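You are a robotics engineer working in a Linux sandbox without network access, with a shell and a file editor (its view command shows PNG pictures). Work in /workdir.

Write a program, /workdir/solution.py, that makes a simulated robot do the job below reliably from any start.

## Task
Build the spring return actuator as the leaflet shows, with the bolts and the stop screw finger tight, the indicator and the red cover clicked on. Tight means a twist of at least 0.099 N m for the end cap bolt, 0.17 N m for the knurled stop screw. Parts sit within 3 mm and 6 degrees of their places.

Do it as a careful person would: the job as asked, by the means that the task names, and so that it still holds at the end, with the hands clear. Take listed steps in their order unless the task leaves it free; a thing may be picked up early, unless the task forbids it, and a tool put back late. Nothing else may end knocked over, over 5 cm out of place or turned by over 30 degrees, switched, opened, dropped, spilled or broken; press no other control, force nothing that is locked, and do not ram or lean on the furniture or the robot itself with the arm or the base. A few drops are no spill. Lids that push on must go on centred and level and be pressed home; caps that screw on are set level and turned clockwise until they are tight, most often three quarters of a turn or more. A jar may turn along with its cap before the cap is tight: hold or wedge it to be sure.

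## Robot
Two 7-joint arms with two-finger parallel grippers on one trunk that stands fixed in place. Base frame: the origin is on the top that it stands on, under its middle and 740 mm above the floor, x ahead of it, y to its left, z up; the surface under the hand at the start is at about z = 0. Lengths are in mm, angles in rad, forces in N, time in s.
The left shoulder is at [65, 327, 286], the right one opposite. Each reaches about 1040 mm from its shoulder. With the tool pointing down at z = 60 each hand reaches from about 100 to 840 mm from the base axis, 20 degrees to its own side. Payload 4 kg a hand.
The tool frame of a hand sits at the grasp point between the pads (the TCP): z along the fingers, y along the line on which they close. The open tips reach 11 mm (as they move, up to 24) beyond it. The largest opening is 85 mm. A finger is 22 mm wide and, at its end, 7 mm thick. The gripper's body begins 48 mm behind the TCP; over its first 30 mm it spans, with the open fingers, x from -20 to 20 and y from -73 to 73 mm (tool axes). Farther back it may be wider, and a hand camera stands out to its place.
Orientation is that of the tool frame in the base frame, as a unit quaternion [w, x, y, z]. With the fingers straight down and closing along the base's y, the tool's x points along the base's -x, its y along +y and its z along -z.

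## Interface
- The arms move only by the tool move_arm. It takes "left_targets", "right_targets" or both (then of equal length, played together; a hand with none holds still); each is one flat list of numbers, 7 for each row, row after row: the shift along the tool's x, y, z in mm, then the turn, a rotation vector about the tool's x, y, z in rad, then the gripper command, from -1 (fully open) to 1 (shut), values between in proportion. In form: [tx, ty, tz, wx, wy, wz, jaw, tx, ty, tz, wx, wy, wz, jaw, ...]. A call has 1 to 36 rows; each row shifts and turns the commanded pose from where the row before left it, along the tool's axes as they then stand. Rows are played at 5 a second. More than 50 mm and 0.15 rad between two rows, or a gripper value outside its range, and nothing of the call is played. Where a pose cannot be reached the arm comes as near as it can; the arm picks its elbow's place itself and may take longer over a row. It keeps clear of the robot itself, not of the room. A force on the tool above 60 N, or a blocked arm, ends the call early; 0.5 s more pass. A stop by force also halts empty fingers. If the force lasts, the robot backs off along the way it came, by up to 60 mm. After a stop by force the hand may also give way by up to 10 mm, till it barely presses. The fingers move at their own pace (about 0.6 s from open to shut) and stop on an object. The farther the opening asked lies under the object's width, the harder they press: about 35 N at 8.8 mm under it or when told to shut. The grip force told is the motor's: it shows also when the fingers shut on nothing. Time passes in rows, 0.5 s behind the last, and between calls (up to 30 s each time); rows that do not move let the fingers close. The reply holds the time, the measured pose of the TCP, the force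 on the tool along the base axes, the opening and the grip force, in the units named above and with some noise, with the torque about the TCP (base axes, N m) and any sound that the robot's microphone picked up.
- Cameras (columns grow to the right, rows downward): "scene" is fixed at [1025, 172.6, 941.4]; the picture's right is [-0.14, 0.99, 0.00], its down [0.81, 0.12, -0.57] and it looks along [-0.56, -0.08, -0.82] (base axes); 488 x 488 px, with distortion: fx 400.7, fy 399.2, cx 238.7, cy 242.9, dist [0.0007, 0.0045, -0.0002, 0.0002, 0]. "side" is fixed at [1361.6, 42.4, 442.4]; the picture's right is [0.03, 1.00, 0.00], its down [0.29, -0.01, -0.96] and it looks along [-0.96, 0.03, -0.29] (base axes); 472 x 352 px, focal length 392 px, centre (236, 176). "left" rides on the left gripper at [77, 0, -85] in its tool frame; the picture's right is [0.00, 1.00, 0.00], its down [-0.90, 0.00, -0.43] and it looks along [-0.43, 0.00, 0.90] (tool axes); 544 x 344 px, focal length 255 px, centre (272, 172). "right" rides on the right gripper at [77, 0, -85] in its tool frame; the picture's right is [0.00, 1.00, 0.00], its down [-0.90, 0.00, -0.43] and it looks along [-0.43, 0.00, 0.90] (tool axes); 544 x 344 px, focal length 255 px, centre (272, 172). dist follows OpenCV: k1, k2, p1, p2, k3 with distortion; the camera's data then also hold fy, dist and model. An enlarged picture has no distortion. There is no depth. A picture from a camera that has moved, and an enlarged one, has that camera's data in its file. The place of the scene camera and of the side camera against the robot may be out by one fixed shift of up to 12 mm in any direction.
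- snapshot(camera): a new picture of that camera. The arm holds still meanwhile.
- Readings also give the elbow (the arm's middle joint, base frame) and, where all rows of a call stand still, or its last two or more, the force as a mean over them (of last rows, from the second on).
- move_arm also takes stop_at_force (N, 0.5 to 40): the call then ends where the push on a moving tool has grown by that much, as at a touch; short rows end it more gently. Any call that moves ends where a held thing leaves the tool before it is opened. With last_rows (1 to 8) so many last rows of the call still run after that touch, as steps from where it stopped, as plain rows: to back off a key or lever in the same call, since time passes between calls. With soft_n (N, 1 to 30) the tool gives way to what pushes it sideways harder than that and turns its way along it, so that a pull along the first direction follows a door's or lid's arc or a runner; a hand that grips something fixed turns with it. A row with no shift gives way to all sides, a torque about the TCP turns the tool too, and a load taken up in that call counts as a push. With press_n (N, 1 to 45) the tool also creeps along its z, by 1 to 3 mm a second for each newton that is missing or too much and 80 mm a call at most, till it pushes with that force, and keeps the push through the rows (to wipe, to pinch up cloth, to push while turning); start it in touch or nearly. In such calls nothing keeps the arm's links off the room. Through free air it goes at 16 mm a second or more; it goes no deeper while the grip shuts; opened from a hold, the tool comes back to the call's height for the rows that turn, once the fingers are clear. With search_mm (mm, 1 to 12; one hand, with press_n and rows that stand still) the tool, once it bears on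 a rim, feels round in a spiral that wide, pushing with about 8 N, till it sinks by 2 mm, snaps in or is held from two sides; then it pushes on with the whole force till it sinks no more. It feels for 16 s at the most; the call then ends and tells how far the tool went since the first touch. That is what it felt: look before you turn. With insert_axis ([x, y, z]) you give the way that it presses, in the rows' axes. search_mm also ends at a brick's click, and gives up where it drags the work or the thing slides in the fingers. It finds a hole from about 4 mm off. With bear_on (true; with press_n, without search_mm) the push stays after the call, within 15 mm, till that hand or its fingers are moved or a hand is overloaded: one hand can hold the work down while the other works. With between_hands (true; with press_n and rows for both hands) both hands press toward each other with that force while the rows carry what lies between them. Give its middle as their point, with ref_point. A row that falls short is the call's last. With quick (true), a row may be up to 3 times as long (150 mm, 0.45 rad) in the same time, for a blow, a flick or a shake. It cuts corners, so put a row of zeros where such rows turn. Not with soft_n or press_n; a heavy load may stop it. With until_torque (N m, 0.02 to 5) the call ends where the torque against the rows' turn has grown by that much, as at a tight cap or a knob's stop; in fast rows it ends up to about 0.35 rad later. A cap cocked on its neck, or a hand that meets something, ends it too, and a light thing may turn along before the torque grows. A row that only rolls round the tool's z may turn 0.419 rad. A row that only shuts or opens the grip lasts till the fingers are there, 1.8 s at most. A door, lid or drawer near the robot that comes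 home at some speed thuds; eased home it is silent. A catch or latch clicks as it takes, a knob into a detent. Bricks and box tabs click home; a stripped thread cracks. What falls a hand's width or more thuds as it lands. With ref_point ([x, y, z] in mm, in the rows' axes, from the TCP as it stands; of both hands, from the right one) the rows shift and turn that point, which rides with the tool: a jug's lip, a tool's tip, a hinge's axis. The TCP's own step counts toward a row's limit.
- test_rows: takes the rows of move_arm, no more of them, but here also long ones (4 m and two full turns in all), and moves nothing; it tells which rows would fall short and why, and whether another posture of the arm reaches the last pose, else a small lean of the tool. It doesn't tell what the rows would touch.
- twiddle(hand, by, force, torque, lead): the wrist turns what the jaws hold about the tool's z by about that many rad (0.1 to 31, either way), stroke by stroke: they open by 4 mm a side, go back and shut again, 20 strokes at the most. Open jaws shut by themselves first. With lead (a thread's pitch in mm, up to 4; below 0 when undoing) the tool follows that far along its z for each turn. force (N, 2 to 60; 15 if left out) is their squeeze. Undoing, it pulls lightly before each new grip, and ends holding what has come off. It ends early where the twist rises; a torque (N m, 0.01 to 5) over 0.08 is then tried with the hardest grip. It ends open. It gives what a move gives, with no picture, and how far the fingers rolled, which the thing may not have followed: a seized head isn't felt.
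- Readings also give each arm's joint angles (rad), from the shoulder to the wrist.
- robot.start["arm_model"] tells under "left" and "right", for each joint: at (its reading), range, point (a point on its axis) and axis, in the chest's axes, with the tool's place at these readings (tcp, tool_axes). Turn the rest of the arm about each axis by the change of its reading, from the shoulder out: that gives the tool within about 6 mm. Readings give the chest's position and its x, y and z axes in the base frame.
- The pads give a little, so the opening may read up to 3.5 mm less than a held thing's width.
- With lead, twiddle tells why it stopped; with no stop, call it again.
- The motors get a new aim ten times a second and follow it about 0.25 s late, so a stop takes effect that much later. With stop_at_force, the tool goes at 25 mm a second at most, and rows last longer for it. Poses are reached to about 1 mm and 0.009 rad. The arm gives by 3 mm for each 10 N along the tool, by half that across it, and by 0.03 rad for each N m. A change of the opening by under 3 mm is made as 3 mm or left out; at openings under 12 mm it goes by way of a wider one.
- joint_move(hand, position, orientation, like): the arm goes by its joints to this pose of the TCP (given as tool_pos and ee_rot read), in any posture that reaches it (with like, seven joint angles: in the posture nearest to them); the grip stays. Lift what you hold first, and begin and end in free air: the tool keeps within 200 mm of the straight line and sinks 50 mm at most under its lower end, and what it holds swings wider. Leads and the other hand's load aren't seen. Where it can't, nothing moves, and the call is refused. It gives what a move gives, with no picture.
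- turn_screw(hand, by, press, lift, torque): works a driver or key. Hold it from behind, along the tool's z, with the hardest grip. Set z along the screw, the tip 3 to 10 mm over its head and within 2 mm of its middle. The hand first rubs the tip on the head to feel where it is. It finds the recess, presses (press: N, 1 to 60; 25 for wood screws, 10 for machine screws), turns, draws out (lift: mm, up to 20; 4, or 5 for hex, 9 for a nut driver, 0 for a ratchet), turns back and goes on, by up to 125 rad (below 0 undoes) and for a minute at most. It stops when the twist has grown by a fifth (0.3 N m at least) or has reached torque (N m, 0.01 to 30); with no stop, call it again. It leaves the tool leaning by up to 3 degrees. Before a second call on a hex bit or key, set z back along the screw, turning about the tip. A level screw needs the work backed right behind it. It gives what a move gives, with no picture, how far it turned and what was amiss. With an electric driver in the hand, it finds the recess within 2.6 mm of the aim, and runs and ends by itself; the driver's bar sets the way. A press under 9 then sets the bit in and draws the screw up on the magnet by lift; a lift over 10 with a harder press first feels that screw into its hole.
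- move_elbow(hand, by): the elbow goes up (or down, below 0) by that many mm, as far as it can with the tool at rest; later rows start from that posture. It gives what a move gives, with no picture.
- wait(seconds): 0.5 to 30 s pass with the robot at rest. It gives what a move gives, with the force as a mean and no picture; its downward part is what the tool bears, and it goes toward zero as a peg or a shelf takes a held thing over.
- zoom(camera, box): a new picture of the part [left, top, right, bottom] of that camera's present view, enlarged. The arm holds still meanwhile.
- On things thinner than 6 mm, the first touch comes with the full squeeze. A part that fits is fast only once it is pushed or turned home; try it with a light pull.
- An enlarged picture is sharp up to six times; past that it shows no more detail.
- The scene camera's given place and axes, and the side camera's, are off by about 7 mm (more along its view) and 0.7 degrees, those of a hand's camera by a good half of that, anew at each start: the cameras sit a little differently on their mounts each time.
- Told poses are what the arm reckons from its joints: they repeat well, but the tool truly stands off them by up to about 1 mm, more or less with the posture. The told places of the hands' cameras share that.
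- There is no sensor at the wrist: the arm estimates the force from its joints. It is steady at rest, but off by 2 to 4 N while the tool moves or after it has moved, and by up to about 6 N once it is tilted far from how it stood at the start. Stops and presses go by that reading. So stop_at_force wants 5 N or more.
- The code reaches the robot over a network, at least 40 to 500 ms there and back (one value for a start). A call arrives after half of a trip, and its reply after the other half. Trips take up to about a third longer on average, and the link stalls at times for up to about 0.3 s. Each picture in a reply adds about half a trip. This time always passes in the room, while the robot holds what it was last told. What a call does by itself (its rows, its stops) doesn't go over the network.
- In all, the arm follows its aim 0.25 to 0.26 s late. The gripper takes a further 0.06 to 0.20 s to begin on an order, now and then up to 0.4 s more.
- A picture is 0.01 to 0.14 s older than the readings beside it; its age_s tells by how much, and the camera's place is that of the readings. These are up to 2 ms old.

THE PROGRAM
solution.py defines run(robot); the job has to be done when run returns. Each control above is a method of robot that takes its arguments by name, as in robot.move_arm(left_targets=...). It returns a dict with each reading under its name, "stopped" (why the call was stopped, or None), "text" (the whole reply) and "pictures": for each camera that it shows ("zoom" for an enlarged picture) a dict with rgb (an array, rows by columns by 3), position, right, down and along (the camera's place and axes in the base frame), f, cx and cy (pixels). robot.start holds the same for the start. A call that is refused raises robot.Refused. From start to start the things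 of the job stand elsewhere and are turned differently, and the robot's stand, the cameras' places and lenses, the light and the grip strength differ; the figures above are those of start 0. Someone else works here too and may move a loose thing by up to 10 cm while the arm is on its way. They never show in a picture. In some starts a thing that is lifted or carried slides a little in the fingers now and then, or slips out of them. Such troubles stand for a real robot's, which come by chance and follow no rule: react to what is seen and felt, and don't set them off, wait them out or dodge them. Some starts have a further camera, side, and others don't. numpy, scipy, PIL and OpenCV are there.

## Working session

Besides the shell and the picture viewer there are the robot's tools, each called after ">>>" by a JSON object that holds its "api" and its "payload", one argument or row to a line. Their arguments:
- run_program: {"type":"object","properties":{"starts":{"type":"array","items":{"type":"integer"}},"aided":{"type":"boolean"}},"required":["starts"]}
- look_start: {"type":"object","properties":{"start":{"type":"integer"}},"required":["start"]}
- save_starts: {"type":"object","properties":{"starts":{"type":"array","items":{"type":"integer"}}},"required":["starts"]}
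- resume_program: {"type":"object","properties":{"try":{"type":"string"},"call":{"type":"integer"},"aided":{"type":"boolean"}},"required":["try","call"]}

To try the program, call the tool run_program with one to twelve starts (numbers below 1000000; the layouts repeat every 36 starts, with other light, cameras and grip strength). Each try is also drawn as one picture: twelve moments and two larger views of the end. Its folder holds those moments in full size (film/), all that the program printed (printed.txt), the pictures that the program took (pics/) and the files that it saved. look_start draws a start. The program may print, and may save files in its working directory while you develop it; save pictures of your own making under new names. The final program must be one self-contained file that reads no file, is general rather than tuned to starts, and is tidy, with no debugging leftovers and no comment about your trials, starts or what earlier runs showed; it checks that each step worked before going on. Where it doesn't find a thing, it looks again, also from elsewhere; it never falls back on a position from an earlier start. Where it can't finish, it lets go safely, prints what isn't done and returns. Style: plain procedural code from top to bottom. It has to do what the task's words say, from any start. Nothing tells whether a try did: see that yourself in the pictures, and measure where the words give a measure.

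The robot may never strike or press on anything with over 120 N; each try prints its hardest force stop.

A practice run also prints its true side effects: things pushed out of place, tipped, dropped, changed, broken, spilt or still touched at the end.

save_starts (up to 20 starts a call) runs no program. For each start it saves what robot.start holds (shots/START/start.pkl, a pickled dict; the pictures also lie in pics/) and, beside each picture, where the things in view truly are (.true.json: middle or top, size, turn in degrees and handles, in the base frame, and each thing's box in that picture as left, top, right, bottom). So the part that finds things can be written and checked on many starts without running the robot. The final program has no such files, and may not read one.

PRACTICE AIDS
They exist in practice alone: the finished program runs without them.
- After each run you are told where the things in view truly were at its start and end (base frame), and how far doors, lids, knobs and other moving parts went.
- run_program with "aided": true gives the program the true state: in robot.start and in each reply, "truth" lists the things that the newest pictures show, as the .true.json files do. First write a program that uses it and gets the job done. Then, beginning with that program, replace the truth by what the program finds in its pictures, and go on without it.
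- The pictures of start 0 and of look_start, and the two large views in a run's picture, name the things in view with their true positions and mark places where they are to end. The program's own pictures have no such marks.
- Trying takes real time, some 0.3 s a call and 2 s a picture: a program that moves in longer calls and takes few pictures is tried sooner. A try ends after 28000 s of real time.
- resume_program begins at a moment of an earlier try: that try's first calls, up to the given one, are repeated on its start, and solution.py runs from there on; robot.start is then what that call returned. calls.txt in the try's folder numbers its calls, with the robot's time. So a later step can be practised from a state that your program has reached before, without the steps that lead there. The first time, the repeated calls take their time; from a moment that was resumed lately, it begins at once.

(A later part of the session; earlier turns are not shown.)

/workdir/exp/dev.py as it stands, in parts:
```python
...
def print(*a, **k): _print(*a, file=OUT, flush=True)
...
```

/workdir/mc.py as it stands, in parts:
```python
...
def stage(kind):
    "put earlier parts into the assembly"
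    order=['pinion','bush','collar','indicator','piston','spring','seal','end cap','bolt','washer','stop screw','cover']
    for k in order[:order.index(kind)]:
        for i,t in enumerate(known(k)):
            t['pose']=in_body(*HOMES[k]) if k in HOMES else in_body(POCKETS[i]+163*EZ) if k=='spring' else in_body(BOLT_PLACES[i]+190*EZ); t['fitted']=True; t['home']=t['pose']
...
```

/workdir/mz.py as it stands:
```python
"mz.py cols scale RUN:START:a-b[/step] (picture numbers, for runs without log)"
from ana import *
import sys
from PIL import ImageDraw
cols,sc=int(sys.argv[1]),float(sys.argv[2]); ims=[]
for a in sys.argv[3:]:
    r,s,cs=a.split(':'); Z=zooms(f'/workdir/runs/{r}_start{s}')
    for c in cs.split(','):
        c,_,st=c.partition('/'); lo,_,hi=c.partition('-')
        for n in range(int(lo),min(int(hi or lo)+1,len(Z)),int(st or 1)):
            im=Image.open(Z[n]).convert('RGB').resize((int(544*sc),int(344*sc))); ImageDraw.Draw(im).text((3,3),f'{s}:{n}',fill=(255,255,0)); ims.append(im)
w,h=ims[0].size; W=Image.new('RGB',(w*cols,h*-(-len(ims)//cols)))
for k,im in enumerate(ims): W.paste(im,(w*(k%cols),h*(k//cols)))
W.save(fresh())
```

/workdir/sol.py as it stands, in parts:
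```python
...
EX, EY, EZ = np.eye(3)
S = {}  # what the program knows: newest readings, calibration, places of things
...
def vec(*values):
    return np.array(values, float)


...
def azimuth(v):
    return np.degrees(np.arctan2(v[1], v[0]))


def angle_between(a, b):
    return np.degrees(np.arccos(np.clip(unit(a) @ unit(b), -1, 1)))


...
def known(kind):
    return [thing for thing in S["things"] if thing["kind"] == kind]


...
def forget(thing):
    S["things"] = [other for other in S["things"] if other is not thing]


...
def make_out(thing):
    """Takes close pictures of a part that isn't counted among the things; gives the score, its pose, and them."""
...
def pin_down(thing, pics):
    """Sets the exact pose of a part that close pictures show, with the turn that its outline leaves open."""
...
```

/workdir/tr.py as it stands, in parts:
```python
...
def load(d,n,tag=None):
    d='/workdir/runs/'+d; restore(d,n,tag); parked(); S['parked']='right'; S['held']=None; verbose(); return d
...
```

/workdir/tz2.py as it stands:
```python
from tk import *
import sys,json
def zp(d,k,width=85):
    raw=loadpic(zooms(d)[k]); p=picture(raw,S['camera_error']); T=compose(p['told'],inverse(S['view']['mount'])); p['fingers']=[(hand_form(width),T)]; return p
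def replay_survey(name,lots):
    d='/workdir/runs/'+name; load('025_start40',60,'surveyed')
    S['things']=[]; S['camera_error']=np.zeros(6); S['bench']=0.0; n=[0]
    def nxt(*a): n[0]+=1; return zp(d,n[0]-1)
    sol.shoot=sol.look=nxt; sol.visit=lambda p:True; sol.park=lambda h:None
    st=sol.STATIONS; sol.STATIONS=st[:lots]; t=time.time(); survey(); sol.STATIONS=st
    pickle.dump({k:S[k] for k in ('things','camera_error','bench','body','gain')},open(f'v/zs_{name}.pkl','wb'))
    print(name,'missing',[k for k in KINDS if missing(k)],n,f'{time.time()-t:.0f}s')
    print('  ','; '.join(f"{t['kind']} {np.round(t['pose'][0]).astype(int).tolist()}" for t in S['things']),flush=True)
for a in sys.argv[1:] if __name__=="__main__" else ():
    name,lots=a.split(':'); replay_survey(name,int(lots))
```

View /workdir/v/c.png

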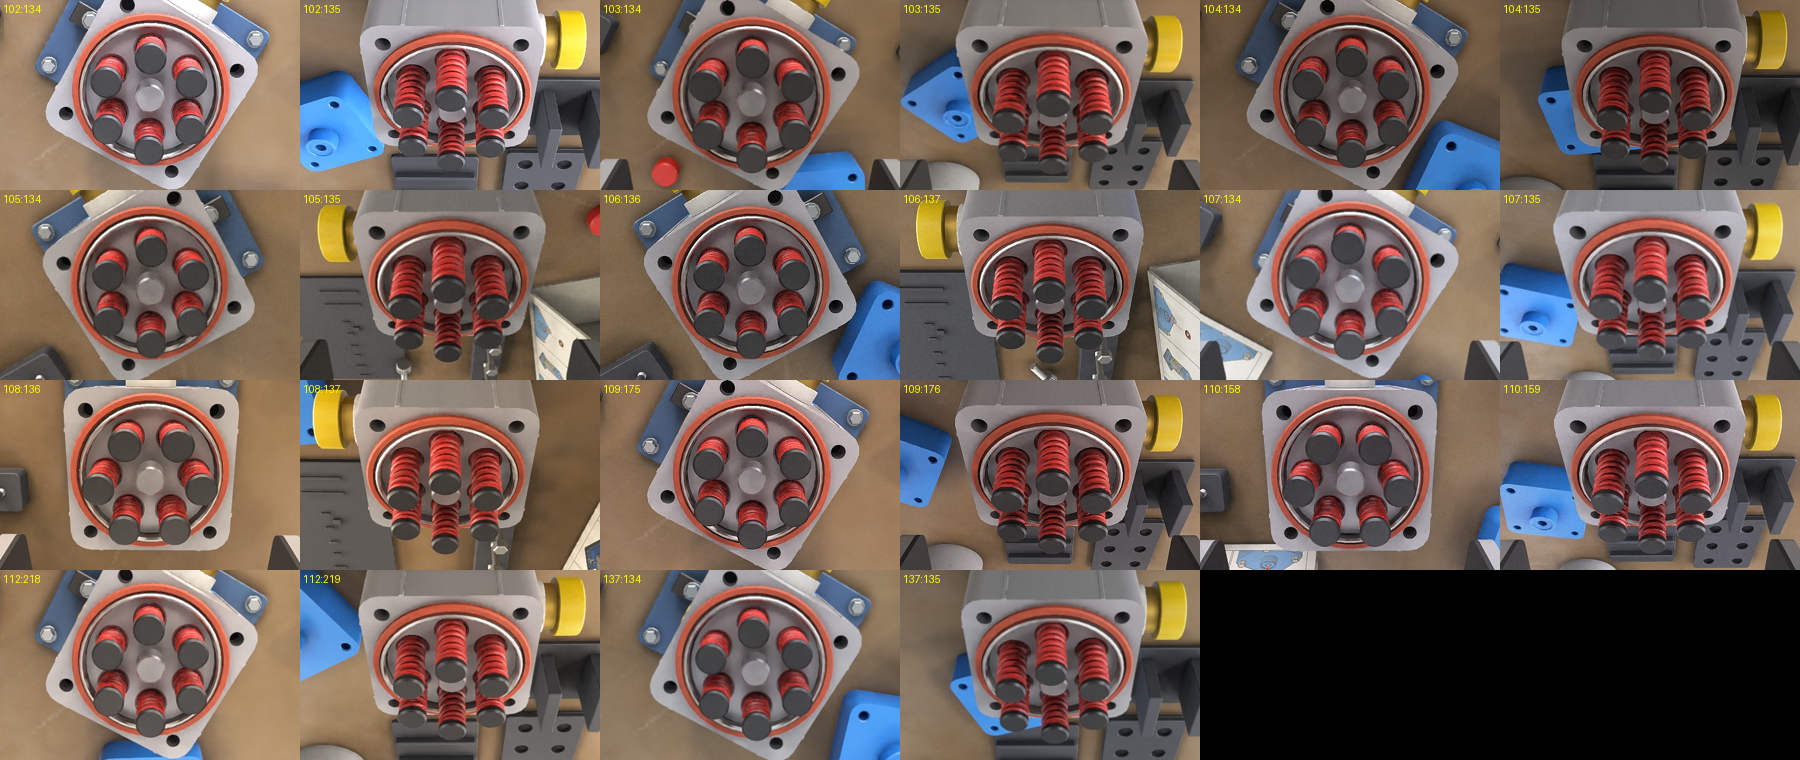

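View /workdir/v/a.png

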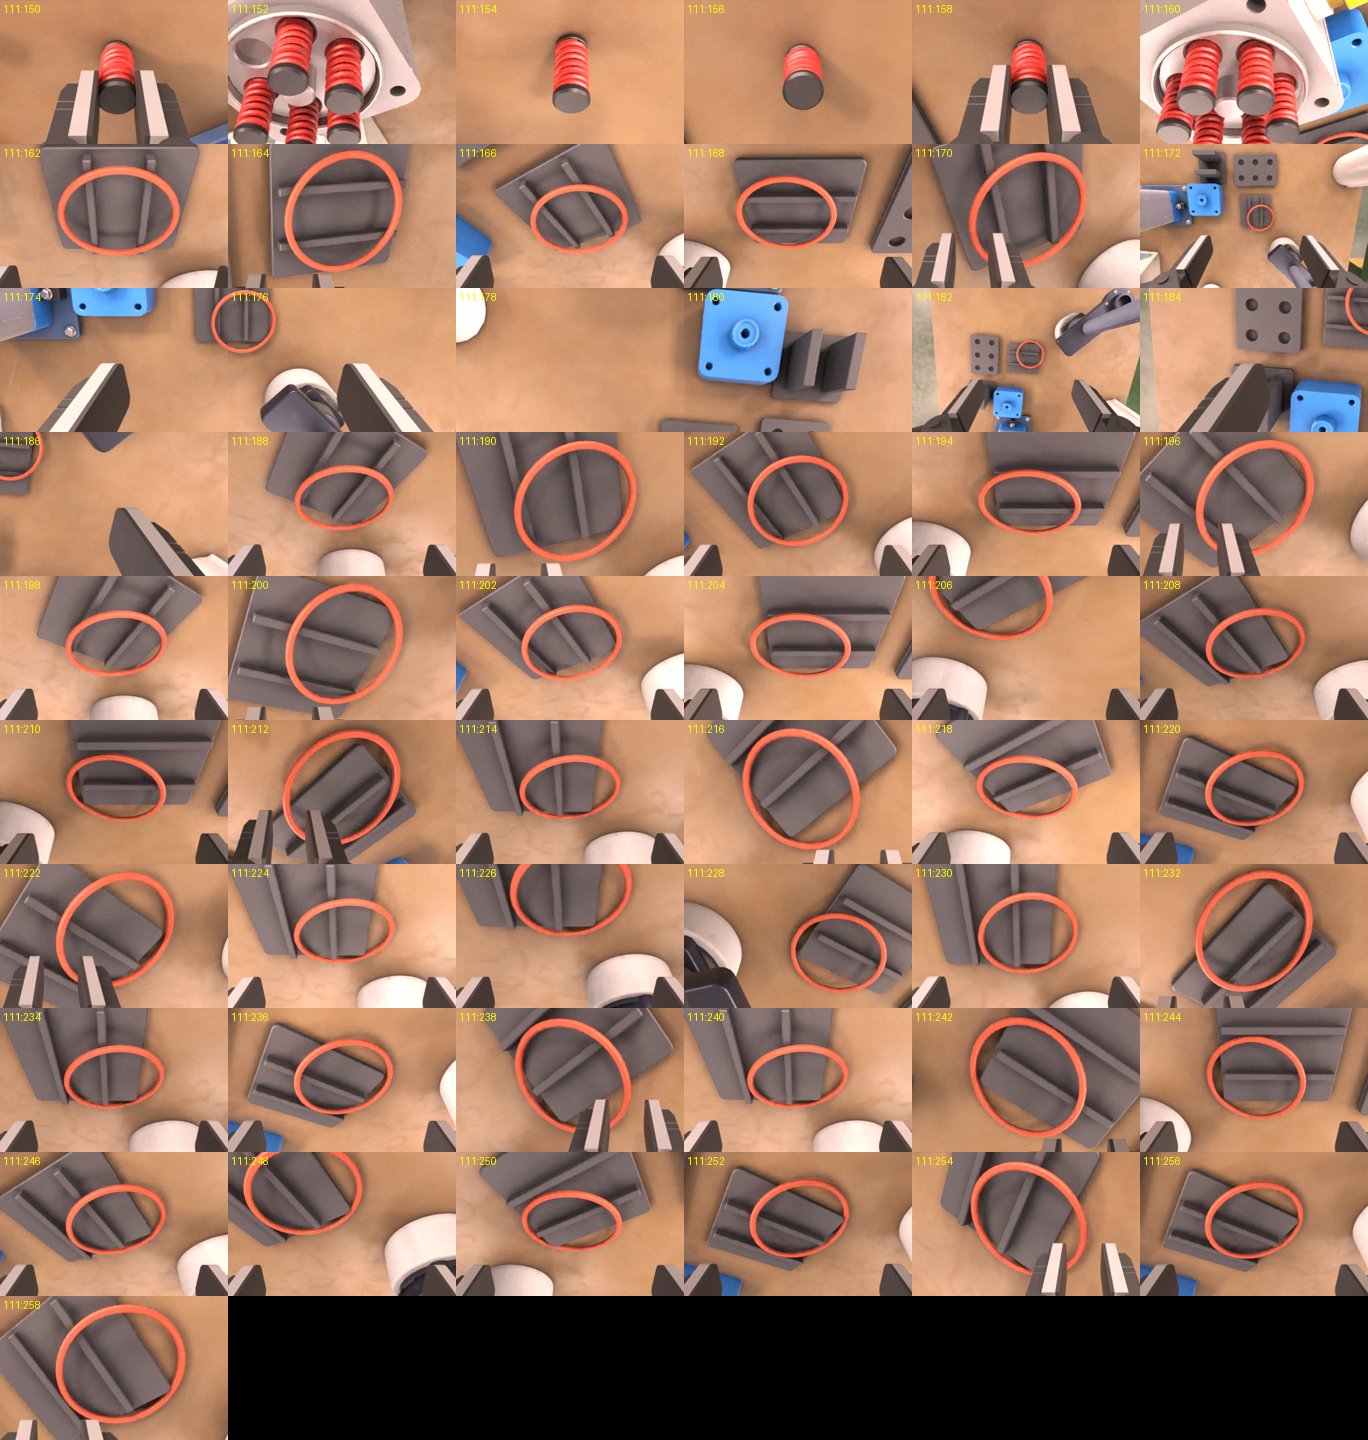

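```bash
cd /workdir; grep -h "bias.*seal" runs/0{19,2[0-7]}*/printed.txt | awk '{print $NF}' | tr '\n' ' '; echo; grep -h "bias.*washer" runs/0{19,2[0-7]}*/printed.txt | awk '{print $NF}' | tr '\n' ' '; echo; grep -c "did not close on the seal" runs/*/printed.txt | grep -v ':0'; cat nt.sh; cat exp/dev.py | head -60
```

```text
runs/028_start37/printed.txt:1
runs/029_start72/printed.txt:2
runs/030_start101/printed.txt:2
runs/032_start111/printed.txt:12
#!/bin/bash
# nt.sh run start from-pattern : short notes
f=runs/$1_start$2/notes.txt
sed -n "/${3:-surveyed}/,\$p" $f | grep -v "${4:-hover\|bias}" | sed 's/np.float64//g; s/stopped in\.\. \?//; s/ \+/ /g' | cut -c1-${5:-130}

# ================= dev only
import pickle, time, sys, traceback
np.set_printoptions(precision=2, suppress=True, linewidth=250)
_call = call
_print = print
OUT = open('notes.txt', 'w')
def print(*a, **k): _print(*a, file=OUT, flush=True)
LOG = []
import copyreg
copyreg.pickle(Grip, lambda g: (tuple, (tuple(g),)))
SNAP = []
def call(name, **a):
    r = _call(name, **a)
    n = S['ncall'] = S.get('ncall', 0) + 1
    LOG.append(dict(n=n, name=name, args=a, text=r.get('text'), stopped=r.get('stopped'), truth=r.get('truth'),
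                    held=S['held'] and (S['held']['kind'], S['held'].get('in_hand')),
                    now={k: v for k, v in S['now'].items() if k not in ('arm_model', 'text', 'truth')}))
    t = [l for l in r['text'].split('\n') if l.startswith('heard')]
    if t or (r['stopped'] and 'as much as was asked' not in r['stopped'] and 'it sank' not in r['stopped'] and name != 'twiddle'):
        print(f'   !! [{n}]', name, t, r['stopped'])
    return r
def dump():
    pickle.dump(LOG, open('log.pkl', 'wb')); pickle.dump(SNAP, open('snap.pkl', 'wb'))
def state():
    return pickle.dumps({k: v for k, v in S.items() if k not in ('robot', 'now')})
def show(x):
    if isinstance(x, tuple) and len(x) == 2 and getattr(x[1], 'shape', 0) == (3, 3):
        p, R = compose(inverse(S['body']['pose']), x)
        return f"B{p} T{angle_between(R[:,2],EZ):.1f} z@{azimuth(R[:,2]):.0f} x@{azimuth(R[:,0]):.1f}"
    if isinstance(x, float): return f'{x:.2f}'
    if isinstance(x, str) and len(x) > 60: return x[:10] + '..' + x[30:60]
    return str(x)
def note(*a):
    if not a[0]: return
    SNAP.append((S.get('ncall', 0), a[0], state()))
    print(f"[{S.get('ncall',0)} t={S['now']['clock']:.0f}]", *map(show, a))
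_survey = survey
def survey():
    _survey()
    print('body', S['body']['pose'][0], azimuth(S['body']['pose'][1][:, 0]), S['camera_error'], 'gain', S['gain'])
    print('; '.join(f"{t['kind']} {np.round(compose(inverse(S['body']['pose']), t['pose'])[0]).astype(int).tolist()}" for t in S['things']))
    note('surveyed', 'missing', [k for k in KINDS if missing(k)])
_run = run
def run(robot):
    t0 = time.time()
    try: _run(robot)
    except Exception: print(traceback.format_exc()); _print('CRASH')
    finally:
        print('real', round(time.time() - t0), 'cpu', round(time.process_time())); dump(); _print(open('notes.txt').read().splitlines()[-2][:150])grep: runs/019*/printed.txt: No such file or directory
grep: runs/019*/printed.txt: No such file or directory
```

```bash
cd /workdir; for f in runs/*/notes.txt; do a=$(grep -h "bias seal" $f | awk '{print $NF}' | tr '\n' ' '); b=$(grep -h "bias washer" $f | awk '{print $NF}' | tr '\n' ' '); c=$(grep -c "not close on the seal" $f); w=$(grep -c "not close on the washer" $f); [ -n "$a$b" ] && echo "$(dirname $f | cut -c6-) seal: $a miss $c | washer: $b miss $w"; done; python3 - <<'E'
import pickle,glob
for f in sorted(glob.glob('runs/02[2-7]*/log.pkl')):
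    try: L=pickle.load(open(f,'rb'))
    except Exception as e: continue
    w=[round(e['now']['left_width'],1) for e in L if e['name']=='move_arm' and 'left_targets' in e['args'] and e['args']['left_targets'][-1]==1.0 and not e['held']  and e['now']['left_width']<3]
    s=[(round(e['now']['left_width'],1),round(e['now']['left_finger_force'])) for e in L if e['held'] and e['held'][0]=='seal']
    print(f[5:-8],'empty',sorted(set(w))[:8],'seal',s[:8])
E
```

```text
022_start1 seal: 5.10  miss 0 | washer: 20.50  miss 0
022_start10 seal: 5.20  miss 0 | washer: 20.40  miss 0
022_start13 seal: 5.10  miss 0 | washer: 20.30  miss 0
022_start2 seal: 5.20  miss 0 | washer: 20.40  miss 0
022_start4 seal: 5.20  miss 0 | washer: 20.50  miss 0
022_start5 seal: 5.60  miss 0 | washer: 20.30  miss 0
022_start7 seal: 5.30  miss 0 | washer: 20.50  miss 0
022_start9 seal: 5.20  miss 0 | washer: 20.40  miss 0
024_start11 seal: 5.20  miss 0 | washer: 20.50  miss 0
024_start15 seal: 5.10  miss 0 | washer: 20.50  miss 0
024_start16 seal: 5.10  miss 0 | washer: 20.30  miss 0
024_start18 seal: 5.00  miss 0 | washer: 20.50 20.50  miss 0
024_start19 seal: 5.20  miss 0 | washer: 20.40  miss 0
024_start8 seal: 5.20  miss 0 | washer: 20.30  miss 0
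025_start36 seal: 5.20  miss 0 | washer: 20.40  miss 0
025_start38 seal: 5.10  miss 0 | washer: 20.30  miss 2
025_start39 seal: 4.80 4.80  miss 0 | washer: 20.40 21.60  miss 0
025_start40 seal: 5.20 5.20  miss 0 | washer: 20.40  miss 0
025_start42 seal: 4.70 5.70  miss 0 | washer: 20.30 22.10  miss 0
025_start43 seal: 5.20 5.60 5.90 5.60 5.60 5.90 5.90 5.60  miss 2 | washer: 20.30  miss 0
025_start44 seal:  miss 0 | washer: 20.30  miss 0
025_start47 seal: 5.10 5.10  miss 0 | washer:  miss 0
025_start48 seal: 5.10 5.10  miss 0 | washer:  miss 0
025_start55 seal: 4.80  miss 0 | washer: 20.40  miss 0
027_start29 seal: 5.20  miss 0 | washer: 20.40  miss 0
027_start31 seal: 5.20  miss 0 | washer: 20.30  miss 0
027_start32 seal: 5.20  miss 0 | washer: 20.30  miss 0
027_start33 seal: 5.10  miss 0 | washer: 20.40  miss 0
027_start34 seal: 5.20  miss 0 | washer: 20.40  miss 0
027_start35 seal: 5.30  miss 0 | washer: 20.40  miss 0
027_start60 seal: 5.70  miss 0 | washer: 20.40  miss 0
027_start63 seal: 5.20  miss 0 | washer: 20.30  miss 0
022_start1 empty [0.0] seal [(5.1, 30), (5.1, 30), (5.1, 29), (5.1, 30), (5.1, 30), (5.1, 29), (5.1, 29)]
022_start10 empty [0.0] seal [(5.2, 31), (5.2, 31), (5.2, 30), (5.2, 31), (5.2, 31), (5.2, 30), (5.2, 31)]
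022_start13 empty [0.0] seal [(5.1, 37), (5.1, 37), (5.1, 38), (5.1, 37), (5.1, 37), (5.1, 37), (5.1, 37)]
022_start2 empty [0.0] seal [(5.2, 29), (5.2, 29), (5.2, 29), (5.2, 29), (5.2, 29), (5.2, 29), (5.2, 29)]
022_start4 empty [0.0] seal [(5.2, 31), (5.2, 31), (5.2, 31), (5.2, 30), (5.2, 30), (5.2, 31), (5.2, 30)]
022_start5 empty [0.0] seal [(5.6, 38), (5.6, 38), (5.6, 38), (5.6, 38), (5.6, 38), (5.6, 38), (5.6, 38)]
022_start7 empty [0.0] seal [(5.3, 37), (5.3, 36), (5.3, 37), (5.3, 36), (5.3, 36), (5.3, 36), (5.3, 36)]
022_start9 empty [0.0] seal [(5.2, 39), (5.2, 39), (5.2, 39), (5.2, 40), (5.2, 40), (5.2, 39), (5.2, 40)]
023_start10 empty [] seal []
024_start11 empty [0.0] seal [(5.2, 36), (5.2, 36), (5.2, 36), (5.2, 36), (5.2, 36), (5.2, 36), (5.2, 37)]
024_start14 empty [0.0] seal []
024_start15 empty [0.0] seal [(5.1, 34), (5.1, 35), (5.1, 35), (5.1, 34), (5.1, 34), (5.1, 34), (5.1, 34)]
024_start16 empty [0.0] seal [(5.1, 32), (5.1, 32), (5.1, 33), (5.1, 32), (5.1, 32), (5.1, 32), (5.1, 32)]
024_start17 empty [0.0] seal []
024_start18 empty [0.0] seal [(5.0, 32), (5.0, 32), (5.0, 31), (5.0, 31), (5.0, 31), (5.0, 31), (5.0, 32)]
024_start19 empty [0.0] seal [(5.2, 33), (5.2, 33), (5.2, 34), (5.2, 33), (5.2, 33), (5.2, 33), (5.2, 34)]
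024_start8 empty [0.0] seal [(5.2, 39), (5.2, 40), (5.2, 40), (5.2, 40), (5.2, 40), (5.2, 39), (5.2, 39)]
025_start36 empty [0.0] seal [(5.2, 33), (5.2, 32), (5.2, 32), (5.2, 32), (5.2, 32), (5.2, 32), (5.2, 32)]
025_start38 empty [0.0] seal [(5.1, 36), (5.1, 37), (5.1, 36), (5.1, 36), (5.1, 36), (5.1, 37), (5.1, 37)]
025_start39 empty [0.0] seal [(4.8, 38), (4.8, 38), (16.8, 0), (0.0, 33), (4.8, 38), (4.8, 38), (4.8, 39), (4.8, 38)]
025_start40 empty [0.0] seal [(5.2, 30), (5.2, 30), (16.8, 0), (0.0, 26), (5.2, 31), (5.2, 30), (5.2, 31), (5.2, 30)]
025_start42 empty [0.0] seal [(4.7, 39), (4.7, 39), (4.7, 39), (16.9, 0), (0.0, 34), (5.7, 39), (5.7, 40), (5.7, 40)]
025_start43 empty [0.0] seal [(5.2, 40), (5.2, 40), (5.2, 39), (16.8, 0), (0.0, 34), (5.6, 40), (5.6, 40), (5.6, 40)]
025_start44 empty [0.0] seal []
025_start47 empty [0.0] seal [(5.1, 32), (5.1, 33), (16.8, 0), (0.0, 28), (5.1, 32), (5.1, 32), (5.1, 32), (5.1, 32)]
025_start48 empty [0.0] seal [(5.1, 38), (5.1, 38), (16.8, 0), (0.0, 33), (5.1, 37), (5.1, 37), (4.8, 38), (4.8, 38)]
025_start55 empty [0.0] seal [(4.8, 35), (4.8, 35), (4.8, 35), (4.8, 35), (4.8, 35), (4.8, 36), (4.8, 35)]
027_start29 empty [0.0] seal [(5.2, 33), (5.2, 32), (5.2, 32), (5.2, 32), (5.2, 32), (5.2, 33), (5.2, 33)]
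027_start30 empty [0.0] seal []
027_start31 empty [0.0] seal [(5.2, 33), (5.2, 33), (5.2, 33), (5.2, 34), (5.2, 34), (5.2, 33), (5.2, 34)]
027_start32 empty [0.0] seal [(5.2, 30), (5.2, 29), (5.2, 29), (5.2, 30), (5.2, 30), (5.2, 29), (5.2, 30)]
027_start33 empty [0.0] seal [(5.1, 30), (5.1, 30), (5.1, 30), (5.1, 29), (5.1, 30), (5.1, 30), (5.1, 30), (5.1, 30)]
027_start34 empty [0.0] seal [(5.2, 37), (5.2, 37), (5.2, 38), (5.2, 38), (5.2, 38), (5.2, 37), (5.2, 37)]
027_start35 empty [0.0] seal [(5.3, 40), (5.3, 39), (5.3, 40), (5.3, 39), (5.3, 39), (5.3, 39), (5.3, 39)]
027_start60 empty [0.0] seal [(5.7, 29), (5.7, 28), (5.7, 28), (5.7, 29), (5.7, 29), (5.7, 28), (5.7, 29)]
027_start63 empty [0.0] seal [(5.2, 42), (5.2, 42), (5.2, 43), (5.2, 42), (5.2, 42), (5.2, 42), (5.2, 42)]
```

```bash
cd /workdir; export OMP_NUM_THREADS=1; python3 tz2.py 032_start111:1 | tail -2 | cut -c1-600; grep zoom runs/032_start111/calls.txt | awk 'NR>160&&NR<176{printf "%d:%d ", NR-1,$1}'; cat > ty6.py <<'E'
from tz2 import *
import json
d='/workdir/runs/032_start111'; load('025_start40',60,'surveyed'); S.update(pickle.load(open('v/zs_032_start111.pkl','rb'))); S['body']=known('body')[0]; stage('seal')
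print('cam',S['camera_error'],'bench',S['bench'])
th=known('seal')[0]; th['astray']=False
sol.note=lambda *a:None
def tell(tag): print(tag,np.round(th['pose'][0],1),'tilt',round(angle_between(th['pose'][1][:,2],EZ),1),'az',round(azimuth(th['pose'][1][:,2])),'score',round(th['score'],2),'sunk',th['sunk'],flush=True)
def insp(ks,astray):
    P=[zp(d,k) for k in ks]; it=iter(P); sol.close_pictures=lambda *a:it; th['astray']=astray
    forget(th); score,pose,pics=make_out(th); th['pose']=pose; S['things'].append(th); pin_down(th,pics); tell(ks)
insp((162,163),False)
insp((166,167,168),True)
th['pose']=(vec(140,-40,10),np.eye(3))
for k in (240,245,250,255): insp((k,k+1,k+2),True)
E
python3 ty6.py; python3 mz.py 4 0.6 032:111:162-171/1 032:111:250-259/1
```

```text
032_start111 missing [] [28] 68s
   body [400, 166, 4]; foot [400, 166, 4]; leaflet [432, 521, 134]; end cap [314, 51, 4]; piston [221, 268, 37]; tray [667, 240, 5]; rack [531, 376, 4]; spring plate [268, -125, 4]; seal plate [175, -32, 4]; piston holder [370, -36, 4]; washer stand [554, 295, 4]; pinion [610, 183, 24]; indicator [726, 301, 29]; bush [647, 229, 27]; collar [688, 262, 25]; seal [176, -32, 22]; cover [529, 114, 5]; spring [283, -26, 23]; spring [581, 74, 23]; spring [404, 62, 23]; spring [338, -178, 23]; spring [497, 68, 23]; spring [370, -31, 29]; washer [555, 295, 20]; bolt [564, 407, 58]; bolt [532, 374, 58];
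160:522 161:524 162:527 163:529 164:532 165:534 166:542 167:544 168:546 169:549 170:551 171:554 172:559 173:560 174:561 cam [-0.82  5.44 12.13  0.   -0.01  0.  ] bench 4.425311716421909
(162, 163) [174.5 -31.2  20.3] tilt 0.0 az 81 score 0.74 sunk 1.6
(166, 167, 168) [166.  -22.4  19.8] tilt 0.0 az -135 score 0.64 sunk 1.6
(240, 241, 242) [138.4 -37.1  10.9] tilt 12.5 az 149 score 0.57 sunk 0.0
(245, 246, 247) [138.8 -37.5  12.2] tilt 12.1 az 153 score 0.53 sunk 0.0
(250, 251, 252) [140.6 -40.8  12. ] tilt 11.4 az 161 score 0.49 sunk 0.0
(255, 256, 257) [141.5 -39.4  11.7] tilt 12.5 az -173 score 0.56 sunk 0.0
```

View /workdir/v/a.png

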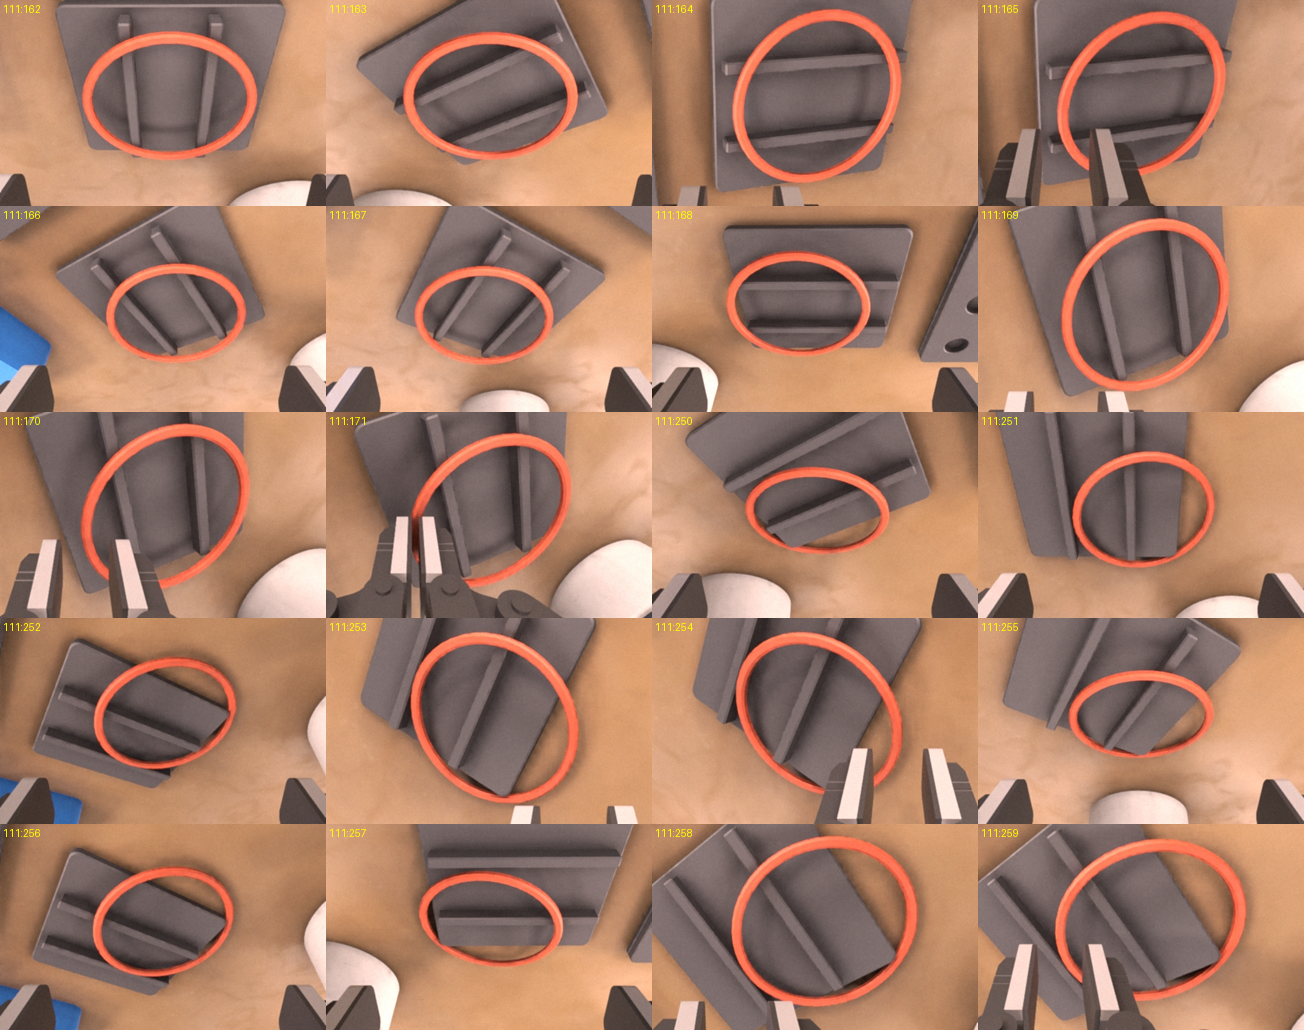

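```bash
cd /workdir; cat src/30_vision.py; cat tz8.py; grep -n "bench" src/50_find.py
```

```text
# ---------------------------------------------------------------- pictures and outlines

def place_camera(pic, error):
    """Puts a picture's camera where it truly is: its told place, corrected by the calibration."""
    pic["at"], pic["axes"] = compose(pic["told"], (error[:3], turn(error[3:])))


def picture(raw, error=np.zeros(6), fingers=()):
    U, _, Vt = np.linalg.svd(np.column_stack([raw["right"], raw["down"], raw["along"]]))
    pic = {"rgb": raw["rgb"].astype(np.float32), "told": (vec(*raw["position"]), U @ Vt), "f": raw["f"],
           "centre": vec(raw["cx"], raw["cy"]) - 0.5, "fingers": list(fingers), "slopes": {}}
    place_camera(pic, error)
    return pic


def project(pic, X):
    Y = (X - pic["at"]) @ pic["axes"]
    return Y[..., :2] / np.maximum(Y[..., 2:], 1.0) * pic["f"] + pic["centre"]


def inside(pic, uv, margin=0):
    height, width = pic["rgb"].shape[:2]
    return (uv.min(-1) >= margin) & (uv[..., 0] <= width - 1 - margin) & (uv[..., 1] <= height - 1 - margin)


def sample(image, uv):
    uv = np.asarray(uv, np.float32)
    flat = uv.reshape(-1, 2)
    padded = np.concatenate([flat, np.zeros((-len(flat) % 256, 2), np.float32)]).reshape(-1, 256, 2)
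    values = cv2.remap(image, padded, None, cv2.INTER_LINEAR, borderMode=cv2.BORDER_REPLICATE)
    return values.reshape(-1, *image.shape[2:])[:len(flat)].reshape(uv.shape[:-1] + image.shape[2:])


def slopes(pic, blur):
    """The colour structure tensor (xx, xy, yy) of a picture, evened out between dark and bright."""
    blur = round(float(blur) * 2) / 2
    if blur not in pic["slopes"]:
        smooth = cv2.GaussianBlur(np.sqrt(pic["rgb"] + 12) * 22, (0, 0), max(blur, 0.7))
        gx, gy = (cv2.Sobel(smooth, cv2.CV_32F, dx, 1 - dx) * max(blur, 1.0) / 8 for dx in (1, 0))
        pic["slopes"][blur] = np.dstack([(gx * gx).mean(2), (gx * gy).mean(2), (gy * gy).mean(2)])
    return pic["slopes"][blur]


def outline(form, pose, pic, blockers=()):
    """Points on the edges of a thing that a picture can show, and their directions, in the thing's own frame."""
    eye = (pic["at"] - pose[0]) @ pose[1]
    points, tangents = [form["points"]], [form["tangents"]]
    for z0, z1, r in form["steps"]:
        if z1 - z0 > 2.5 and np.hypot(*eye[:2]) > 2 * r:
            z = np.linspace(z0 + form["bevel"], z1 - form["bevel"], max(2, int((z1 - z0) / form["spacing"])))
            for side in (-1, 1):
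                foot = r * heading(azimuth(eye) + side * np.degrees(np.arccos(r / np.hypot(*eye[:2]))))
                points.append(foot + np.outer(z, EZ))
                tangents.append(np.tile(EZ, (len(z), 1)))
    if form["tube"]:
        middle, along = form["skin"], np.cross(EZ, form["skin"]) / form["tube"][0]
        across = np.cross(along, eye - middle)
        across *= form["tube"][1] / 2 / np.linalg.norm(across, axis=1)[:, None]
        points += [middle + across, middle - across]
        tangents += [along, along]
    points, tangents = np.concatenate(points), np.concatenate(tangents)
    X = points @ pose[1].T + pose[0]
    seen = inside(pic, project(pic, X), 3) & ~hidden(form, pose, X, pic["at"])
    for other, other_pose in [*pic["fingers"], *blockers]:
        seen &= ~hidden(other, other_pose, X, pic["at"])
    return points[seen], tangents[seen]


def traced(pic, pose, points, tangents):
    """Where outline points fall in a picture, the normals there, and the pixels to a millimetre."""
    X = points @ pose[1].T + pose[0]
    uv = project(pic, X)
    along = project(pic, X + 0.1 * tangents @ pose[1].T) - uv
    normal = along[:, ::-1] * (1, -1) / (np.linalg.norm(along, axis=1)[:, None] + 1e-9)
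    return uv, normal, pic["f"] / np.maximum((X - pic["at"]) @ pic["axes"][:, 2], 1.0)


def across_edge(tensor, normal):
    nx, ny = normal[..., 0], normal[..., 1]
    return tensor[..., 0] * nx * nx + 2 * tensor[..., 1] * nx * ny + tensor[..., 2] * ny * ny


def agreement(pic, uv, normal, blur):
    """From -1 to 1: how well the picture's edges run as the outline does."""
    tensor = sample(slopes(pic, blur), uv)
    total = tensor[..., 0] + tensor[..., 2]
    return (2 * across_edge(tensor, normal) - total) / (total + 16.0)


def nearest_edges(pic, uv, normal, reach):
    """How far along each normal the likeliest edge lies (pixels), and a weight for it."""
    steps = np.linspace(-1, 1, 21) * (reach + 1)
    tensor = sample(slopes(pic, max(1.0, min(reach / 5, 2.5))), uv[:, None] + steps[:, None] * normal[:, None])
    across = across_edge(tensor, normal[:, None])
    strength = np.sqrt(np.maximum(across, 0))
    left, mid, right = strength[:, :-2], strength[:, 1:-1], strength[:, 2:]
    aligned = (across > 0.8 * (tensor[..., 0] + tensor[..., 2]))[:, 1:-1]
    worth = np.where((mid >= left) & (mid > right) & aligned, mid ** 2 / (mid ** 2 + 12.0), 0)
    best = np.argmax(worth * mid ** 0.25 * np.exp(-0.8 * (steps[1:-1] / reach) ** 2), axis=1)
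    at = np.arange(len(uv)), best
    fine = 0.5 * (left[at] - right[at]) / np.minimum(left[at] - 2 * mid[at] + right[at], -1e-6)
    return steps[1:-1][best] + np.clip(fine, -0.5, 0.5) * (steps[1] - steps[0]), worth[at]


def freedom(shifts=(), turns=()):
    """The ways a pose may be off: shifts (mm) and turns (degrees), each as long as its likely error."""
    return np.array([[*s, 0, 0, 0] for s in shifts] + [[0, 0, 0, *np.radians(t)] for t in turns], float)


def nudged(pose, twist, centre):
    R = turn(twist[3:])
    return centre + R @ (pose[0] - centre) + twist[:3], R @ pose[1]


def fit_together(members, pics, free, reach=2.0, blockers=(), centre=None):
    """Draws a rigid group of (form, pose) onto the edges in the pictures.

    Gives the first one's pose, and the share of the outline in sight that lies on an edge.
    """
    x, share, centre = np.zeros(len(free)), 0.0, members[0][1][0] if centre is None else centre
    for rounds, span in enumerate([*np.geomspace(max(reach, 0.4), 0.35, 6), 0.7]):
        if rounds in (0, 3):
            now = [(form, nudged(pose, x @ free, centre)) for form, pose in members]
            outlines = [[outline(form, pose, pic, [*blockers, *now[:k], *now[k + 1:]])
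                         for k, (form, pose) in enumerate(now)] for pic in pics]
        A, b, weights, fits = [], [], [], []
        for pic, seen in zip(pics, outlines):
            X = np.concatenate([points @ pose[1].T + pose[0] - centre for (points, _), (_, pose) in zip(seen, members)])
            along = np.concatenate([tangents @ pose[1].T for (_, tangents), (_, pose) in zip(seen, members)])
            if len(X) < 8:
                continue
            group, tried = (nudged((centre, np.eye(3)), x @ free, centre),
                            [nudged((centre, np.eye(3)), x @ free + way * 1e-3, centre) for way in free])
            uv, normal, scale = traced(pic, group, X, along)
            pixels = max(span * np.median(scale), 1.5)
            offset, weight = nearest_edges(pic, uv, normal, pixels)
            A.append(np.column_stack([((project(pic, X @ R.T + p) - uv) * normal).sum(1) * 1e3
                                      for p, R in tried]) / pixels)
            b.append(offset / pixels)
            weights.append(weight)
            fits.append(np.clip(2 * weight, 0, 1) * (np.abs(offset) < 0.75 * pixels))
        if not A:
            return members[0][1], 0.0
        A, b, weights = np.concatenate(A), np.concatenate(b), np.concatenate(weights)
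        share, step = float(np.concatenate(fits).mean()), np.zeros(len(free))
        for _ in range(5):
            w = weights / (1 + ((b - A @ step) / 0.4) ** 2) ** 2
            step = np.linalg.solve((A.T * w) @ A + np.eye(len(free)), (A.T * w) @ b - x)
        x += step
    return nudged(members[0][1], x @ free, centre), share


def fit(form, pose, pics, free, reach=2.0, blockers=(), centre=None):
    return fit_together([(form, pose)], pics, free, reach, blockers, centre)


def scan(form, poses, pics, ways, reach, blockers=(), points_used=150):
    """Tries each pose at a grid of shifts along two ways; gives (score, pose) for each, best first."""
    step = max(0.8, reach / 8)
    side = np.arange(-np.ceil(reach / step), np.ceil(reach / step) + 1) * step
    shifts = (side[:, None, None] * ways[0] + side[None, :, None] * ways[1]).reshape(-1, 3)
    found = []
    for pose in poses:
        total, count = np.zeros(len(shifts)), 0
        for pic in pics:
            points, tangents = outline(form, pose, pic, blockers)
            if len(points) < 8:
                continue
            keep = np.unique(np.linspace(0, len(points) - 1, points_used).astype(int))
            _, normal, scale = traced(pic, pose, points[keep], tangents[keep])
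            uv = project(pic, points[keep] @ pose[1].T + pose[0] + shifts[:, None])
            score = agreement(pic, uv, normal, np.clip(0.45 * step * np.median(scale), 1, 5)) * inside(pic, uv)
            total, count = total + score.mean(1) * len(points), count + len(points)
        found.append((total.max() / max(count, 1), moved(pose, shifts[total.argmax()])))
    return sorted(found, key=lambda entry: -entry[0])


def likeness(rgb, colour):
    """From 0 to 1: how much pixels look like one of the COLOURS."""
    a, b, tolerance, least, most = COLOURS[colour]
    logs = np.log(rgb * S["gain"].astype(np.float32) + 8)
    off = ((np.clip(logs[..., ::2] - logs[..., 1:2], -1, 1) - np.float32([a, b])) ** 2).sum(-1)
    bright = np.log(np.exp(logs).mean(-1) / 128)
    in_range = np.clip(0.5 + 4 * np.minimum(bright - least, most - bright), 0, 1)
    return np.exp(-0.5 * (off / tolerance ** 2) ** 2) * in_range


def silhouette(pic, solids):
    """Where the solids, each a (form, pose), fall in a picture."""
    mask = np.zeros(pic["rgb"].shape[:2], np.uint8)
    for form, pose in solids:
        for corners in form["hulls"]:
            X = corners @ pose[1].T + pose[0]
            X = X[(X - pic["at"]) @ pic["axes"][:, 2] > 15]
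            if len(X) > 2:
                cv2.fillConvexPoly(mask, cv2.convexHull(np.clip(project(pic, X), -8000, 8000).astype(np.int32)), 1)
    return cv2.dilate(mask, np.ones((3, 3), np.uint8)).astype(np.float32)


def shoot(box):
    """An enlarged picture of a part of the hand camera's view."""
    raw = call("zoom", camera=HAND, box=[float(edge) for edge in box])["pictures"]["zoom"]
    return picture(raw, S["camera_error"], [(hand_form(round(opening(HAND))), tool(HAND))])


def look(point, radius):
    """A picture of what lies within a radius of a point, as large as it can be had."""
    camera = compose(compose(tool(HAND), S["view"]["mount"]), (S["camera_error"][:3], turn(S["camera_error"][3:])))
    x, y, depth = (point - camera[0]) @ camera[1]
    size, scale = S["view"]["size"], S["view"]["f"] / max(depth, 40)
    half = size / 2 * np.clip(2 * radius * scale / size[1], 1 / 5, 1)
    centre = np.clip(size / 2 + vec(x, y) * scale, half, size - half)
    return shoot([*(centre - half), *(centre + half)])
from tk import *
import sys,inspect as I
src=I.getsource(sol.adjust_camera).replace("        if share > 0.65:","        SH.append(round(share,2))\n        if share > 0.65:")
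sol.SH=[]; exec(src,sol.__dict__)
def zp(d,k,width=85):
    raw=loadpic(zooms(d)[k]); p=picture(raw,S['camera_error']); T=compose(p['told'],inverse(S['view']['mount'])); p['fingers']=[(hand_form(width),T)]; return p
for name in sys.argv[1:]:
    d='/workdir/runs/'+name; load('025_start40',60,'surveyed'); sol.note=lambda *a:0
    S['things']=[]; S['camera_error']=np.zeros(6); S['bench']=0.0
    P=[zp(d,k) for k in (0,5,10,15)]; balance_colours(P); detect('body',P,1); S['body']=known('body')[0]; b0=S['body']['pose']
    pads=pad_sightings(P); C=[zp(d,k) for k in range(20,27)]; sol.SH.clear()
    ok=sol.adjust_camera(C,pads); a=list(sol.SH); sol.SH.clear(); ok2=ok and sol.adjust_camera(C,pads)
    print(name,b0[0].round(),round(azimuth(b0[1][:,0])),len(pads),ok,[float(x) for x in a],ok2,[float(x) for x in sol.SH],S['body']['pose'][0].round(1),flush=True)
5:CELL = 2.0  # mm to a cell of the bench's maps
48:    """The poses, over the bench's origin, of a thing that rests with a given side up, turned every way."""
51:    z = S["bench"] + lift - (form["corners"] @ up).min()
132:        X[:, 2] = S["bench"] + 2
157:    """A rough pose turned every way about its coloured bulk, as far as the bench allows."""
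161:    return [(place, R) for place, R in poses if place[2] + (form["corners"] @ R[2]).min() > S["bench"] - 8] or [pose]
277:    S["bench"] = body["pose"][0][2]
```

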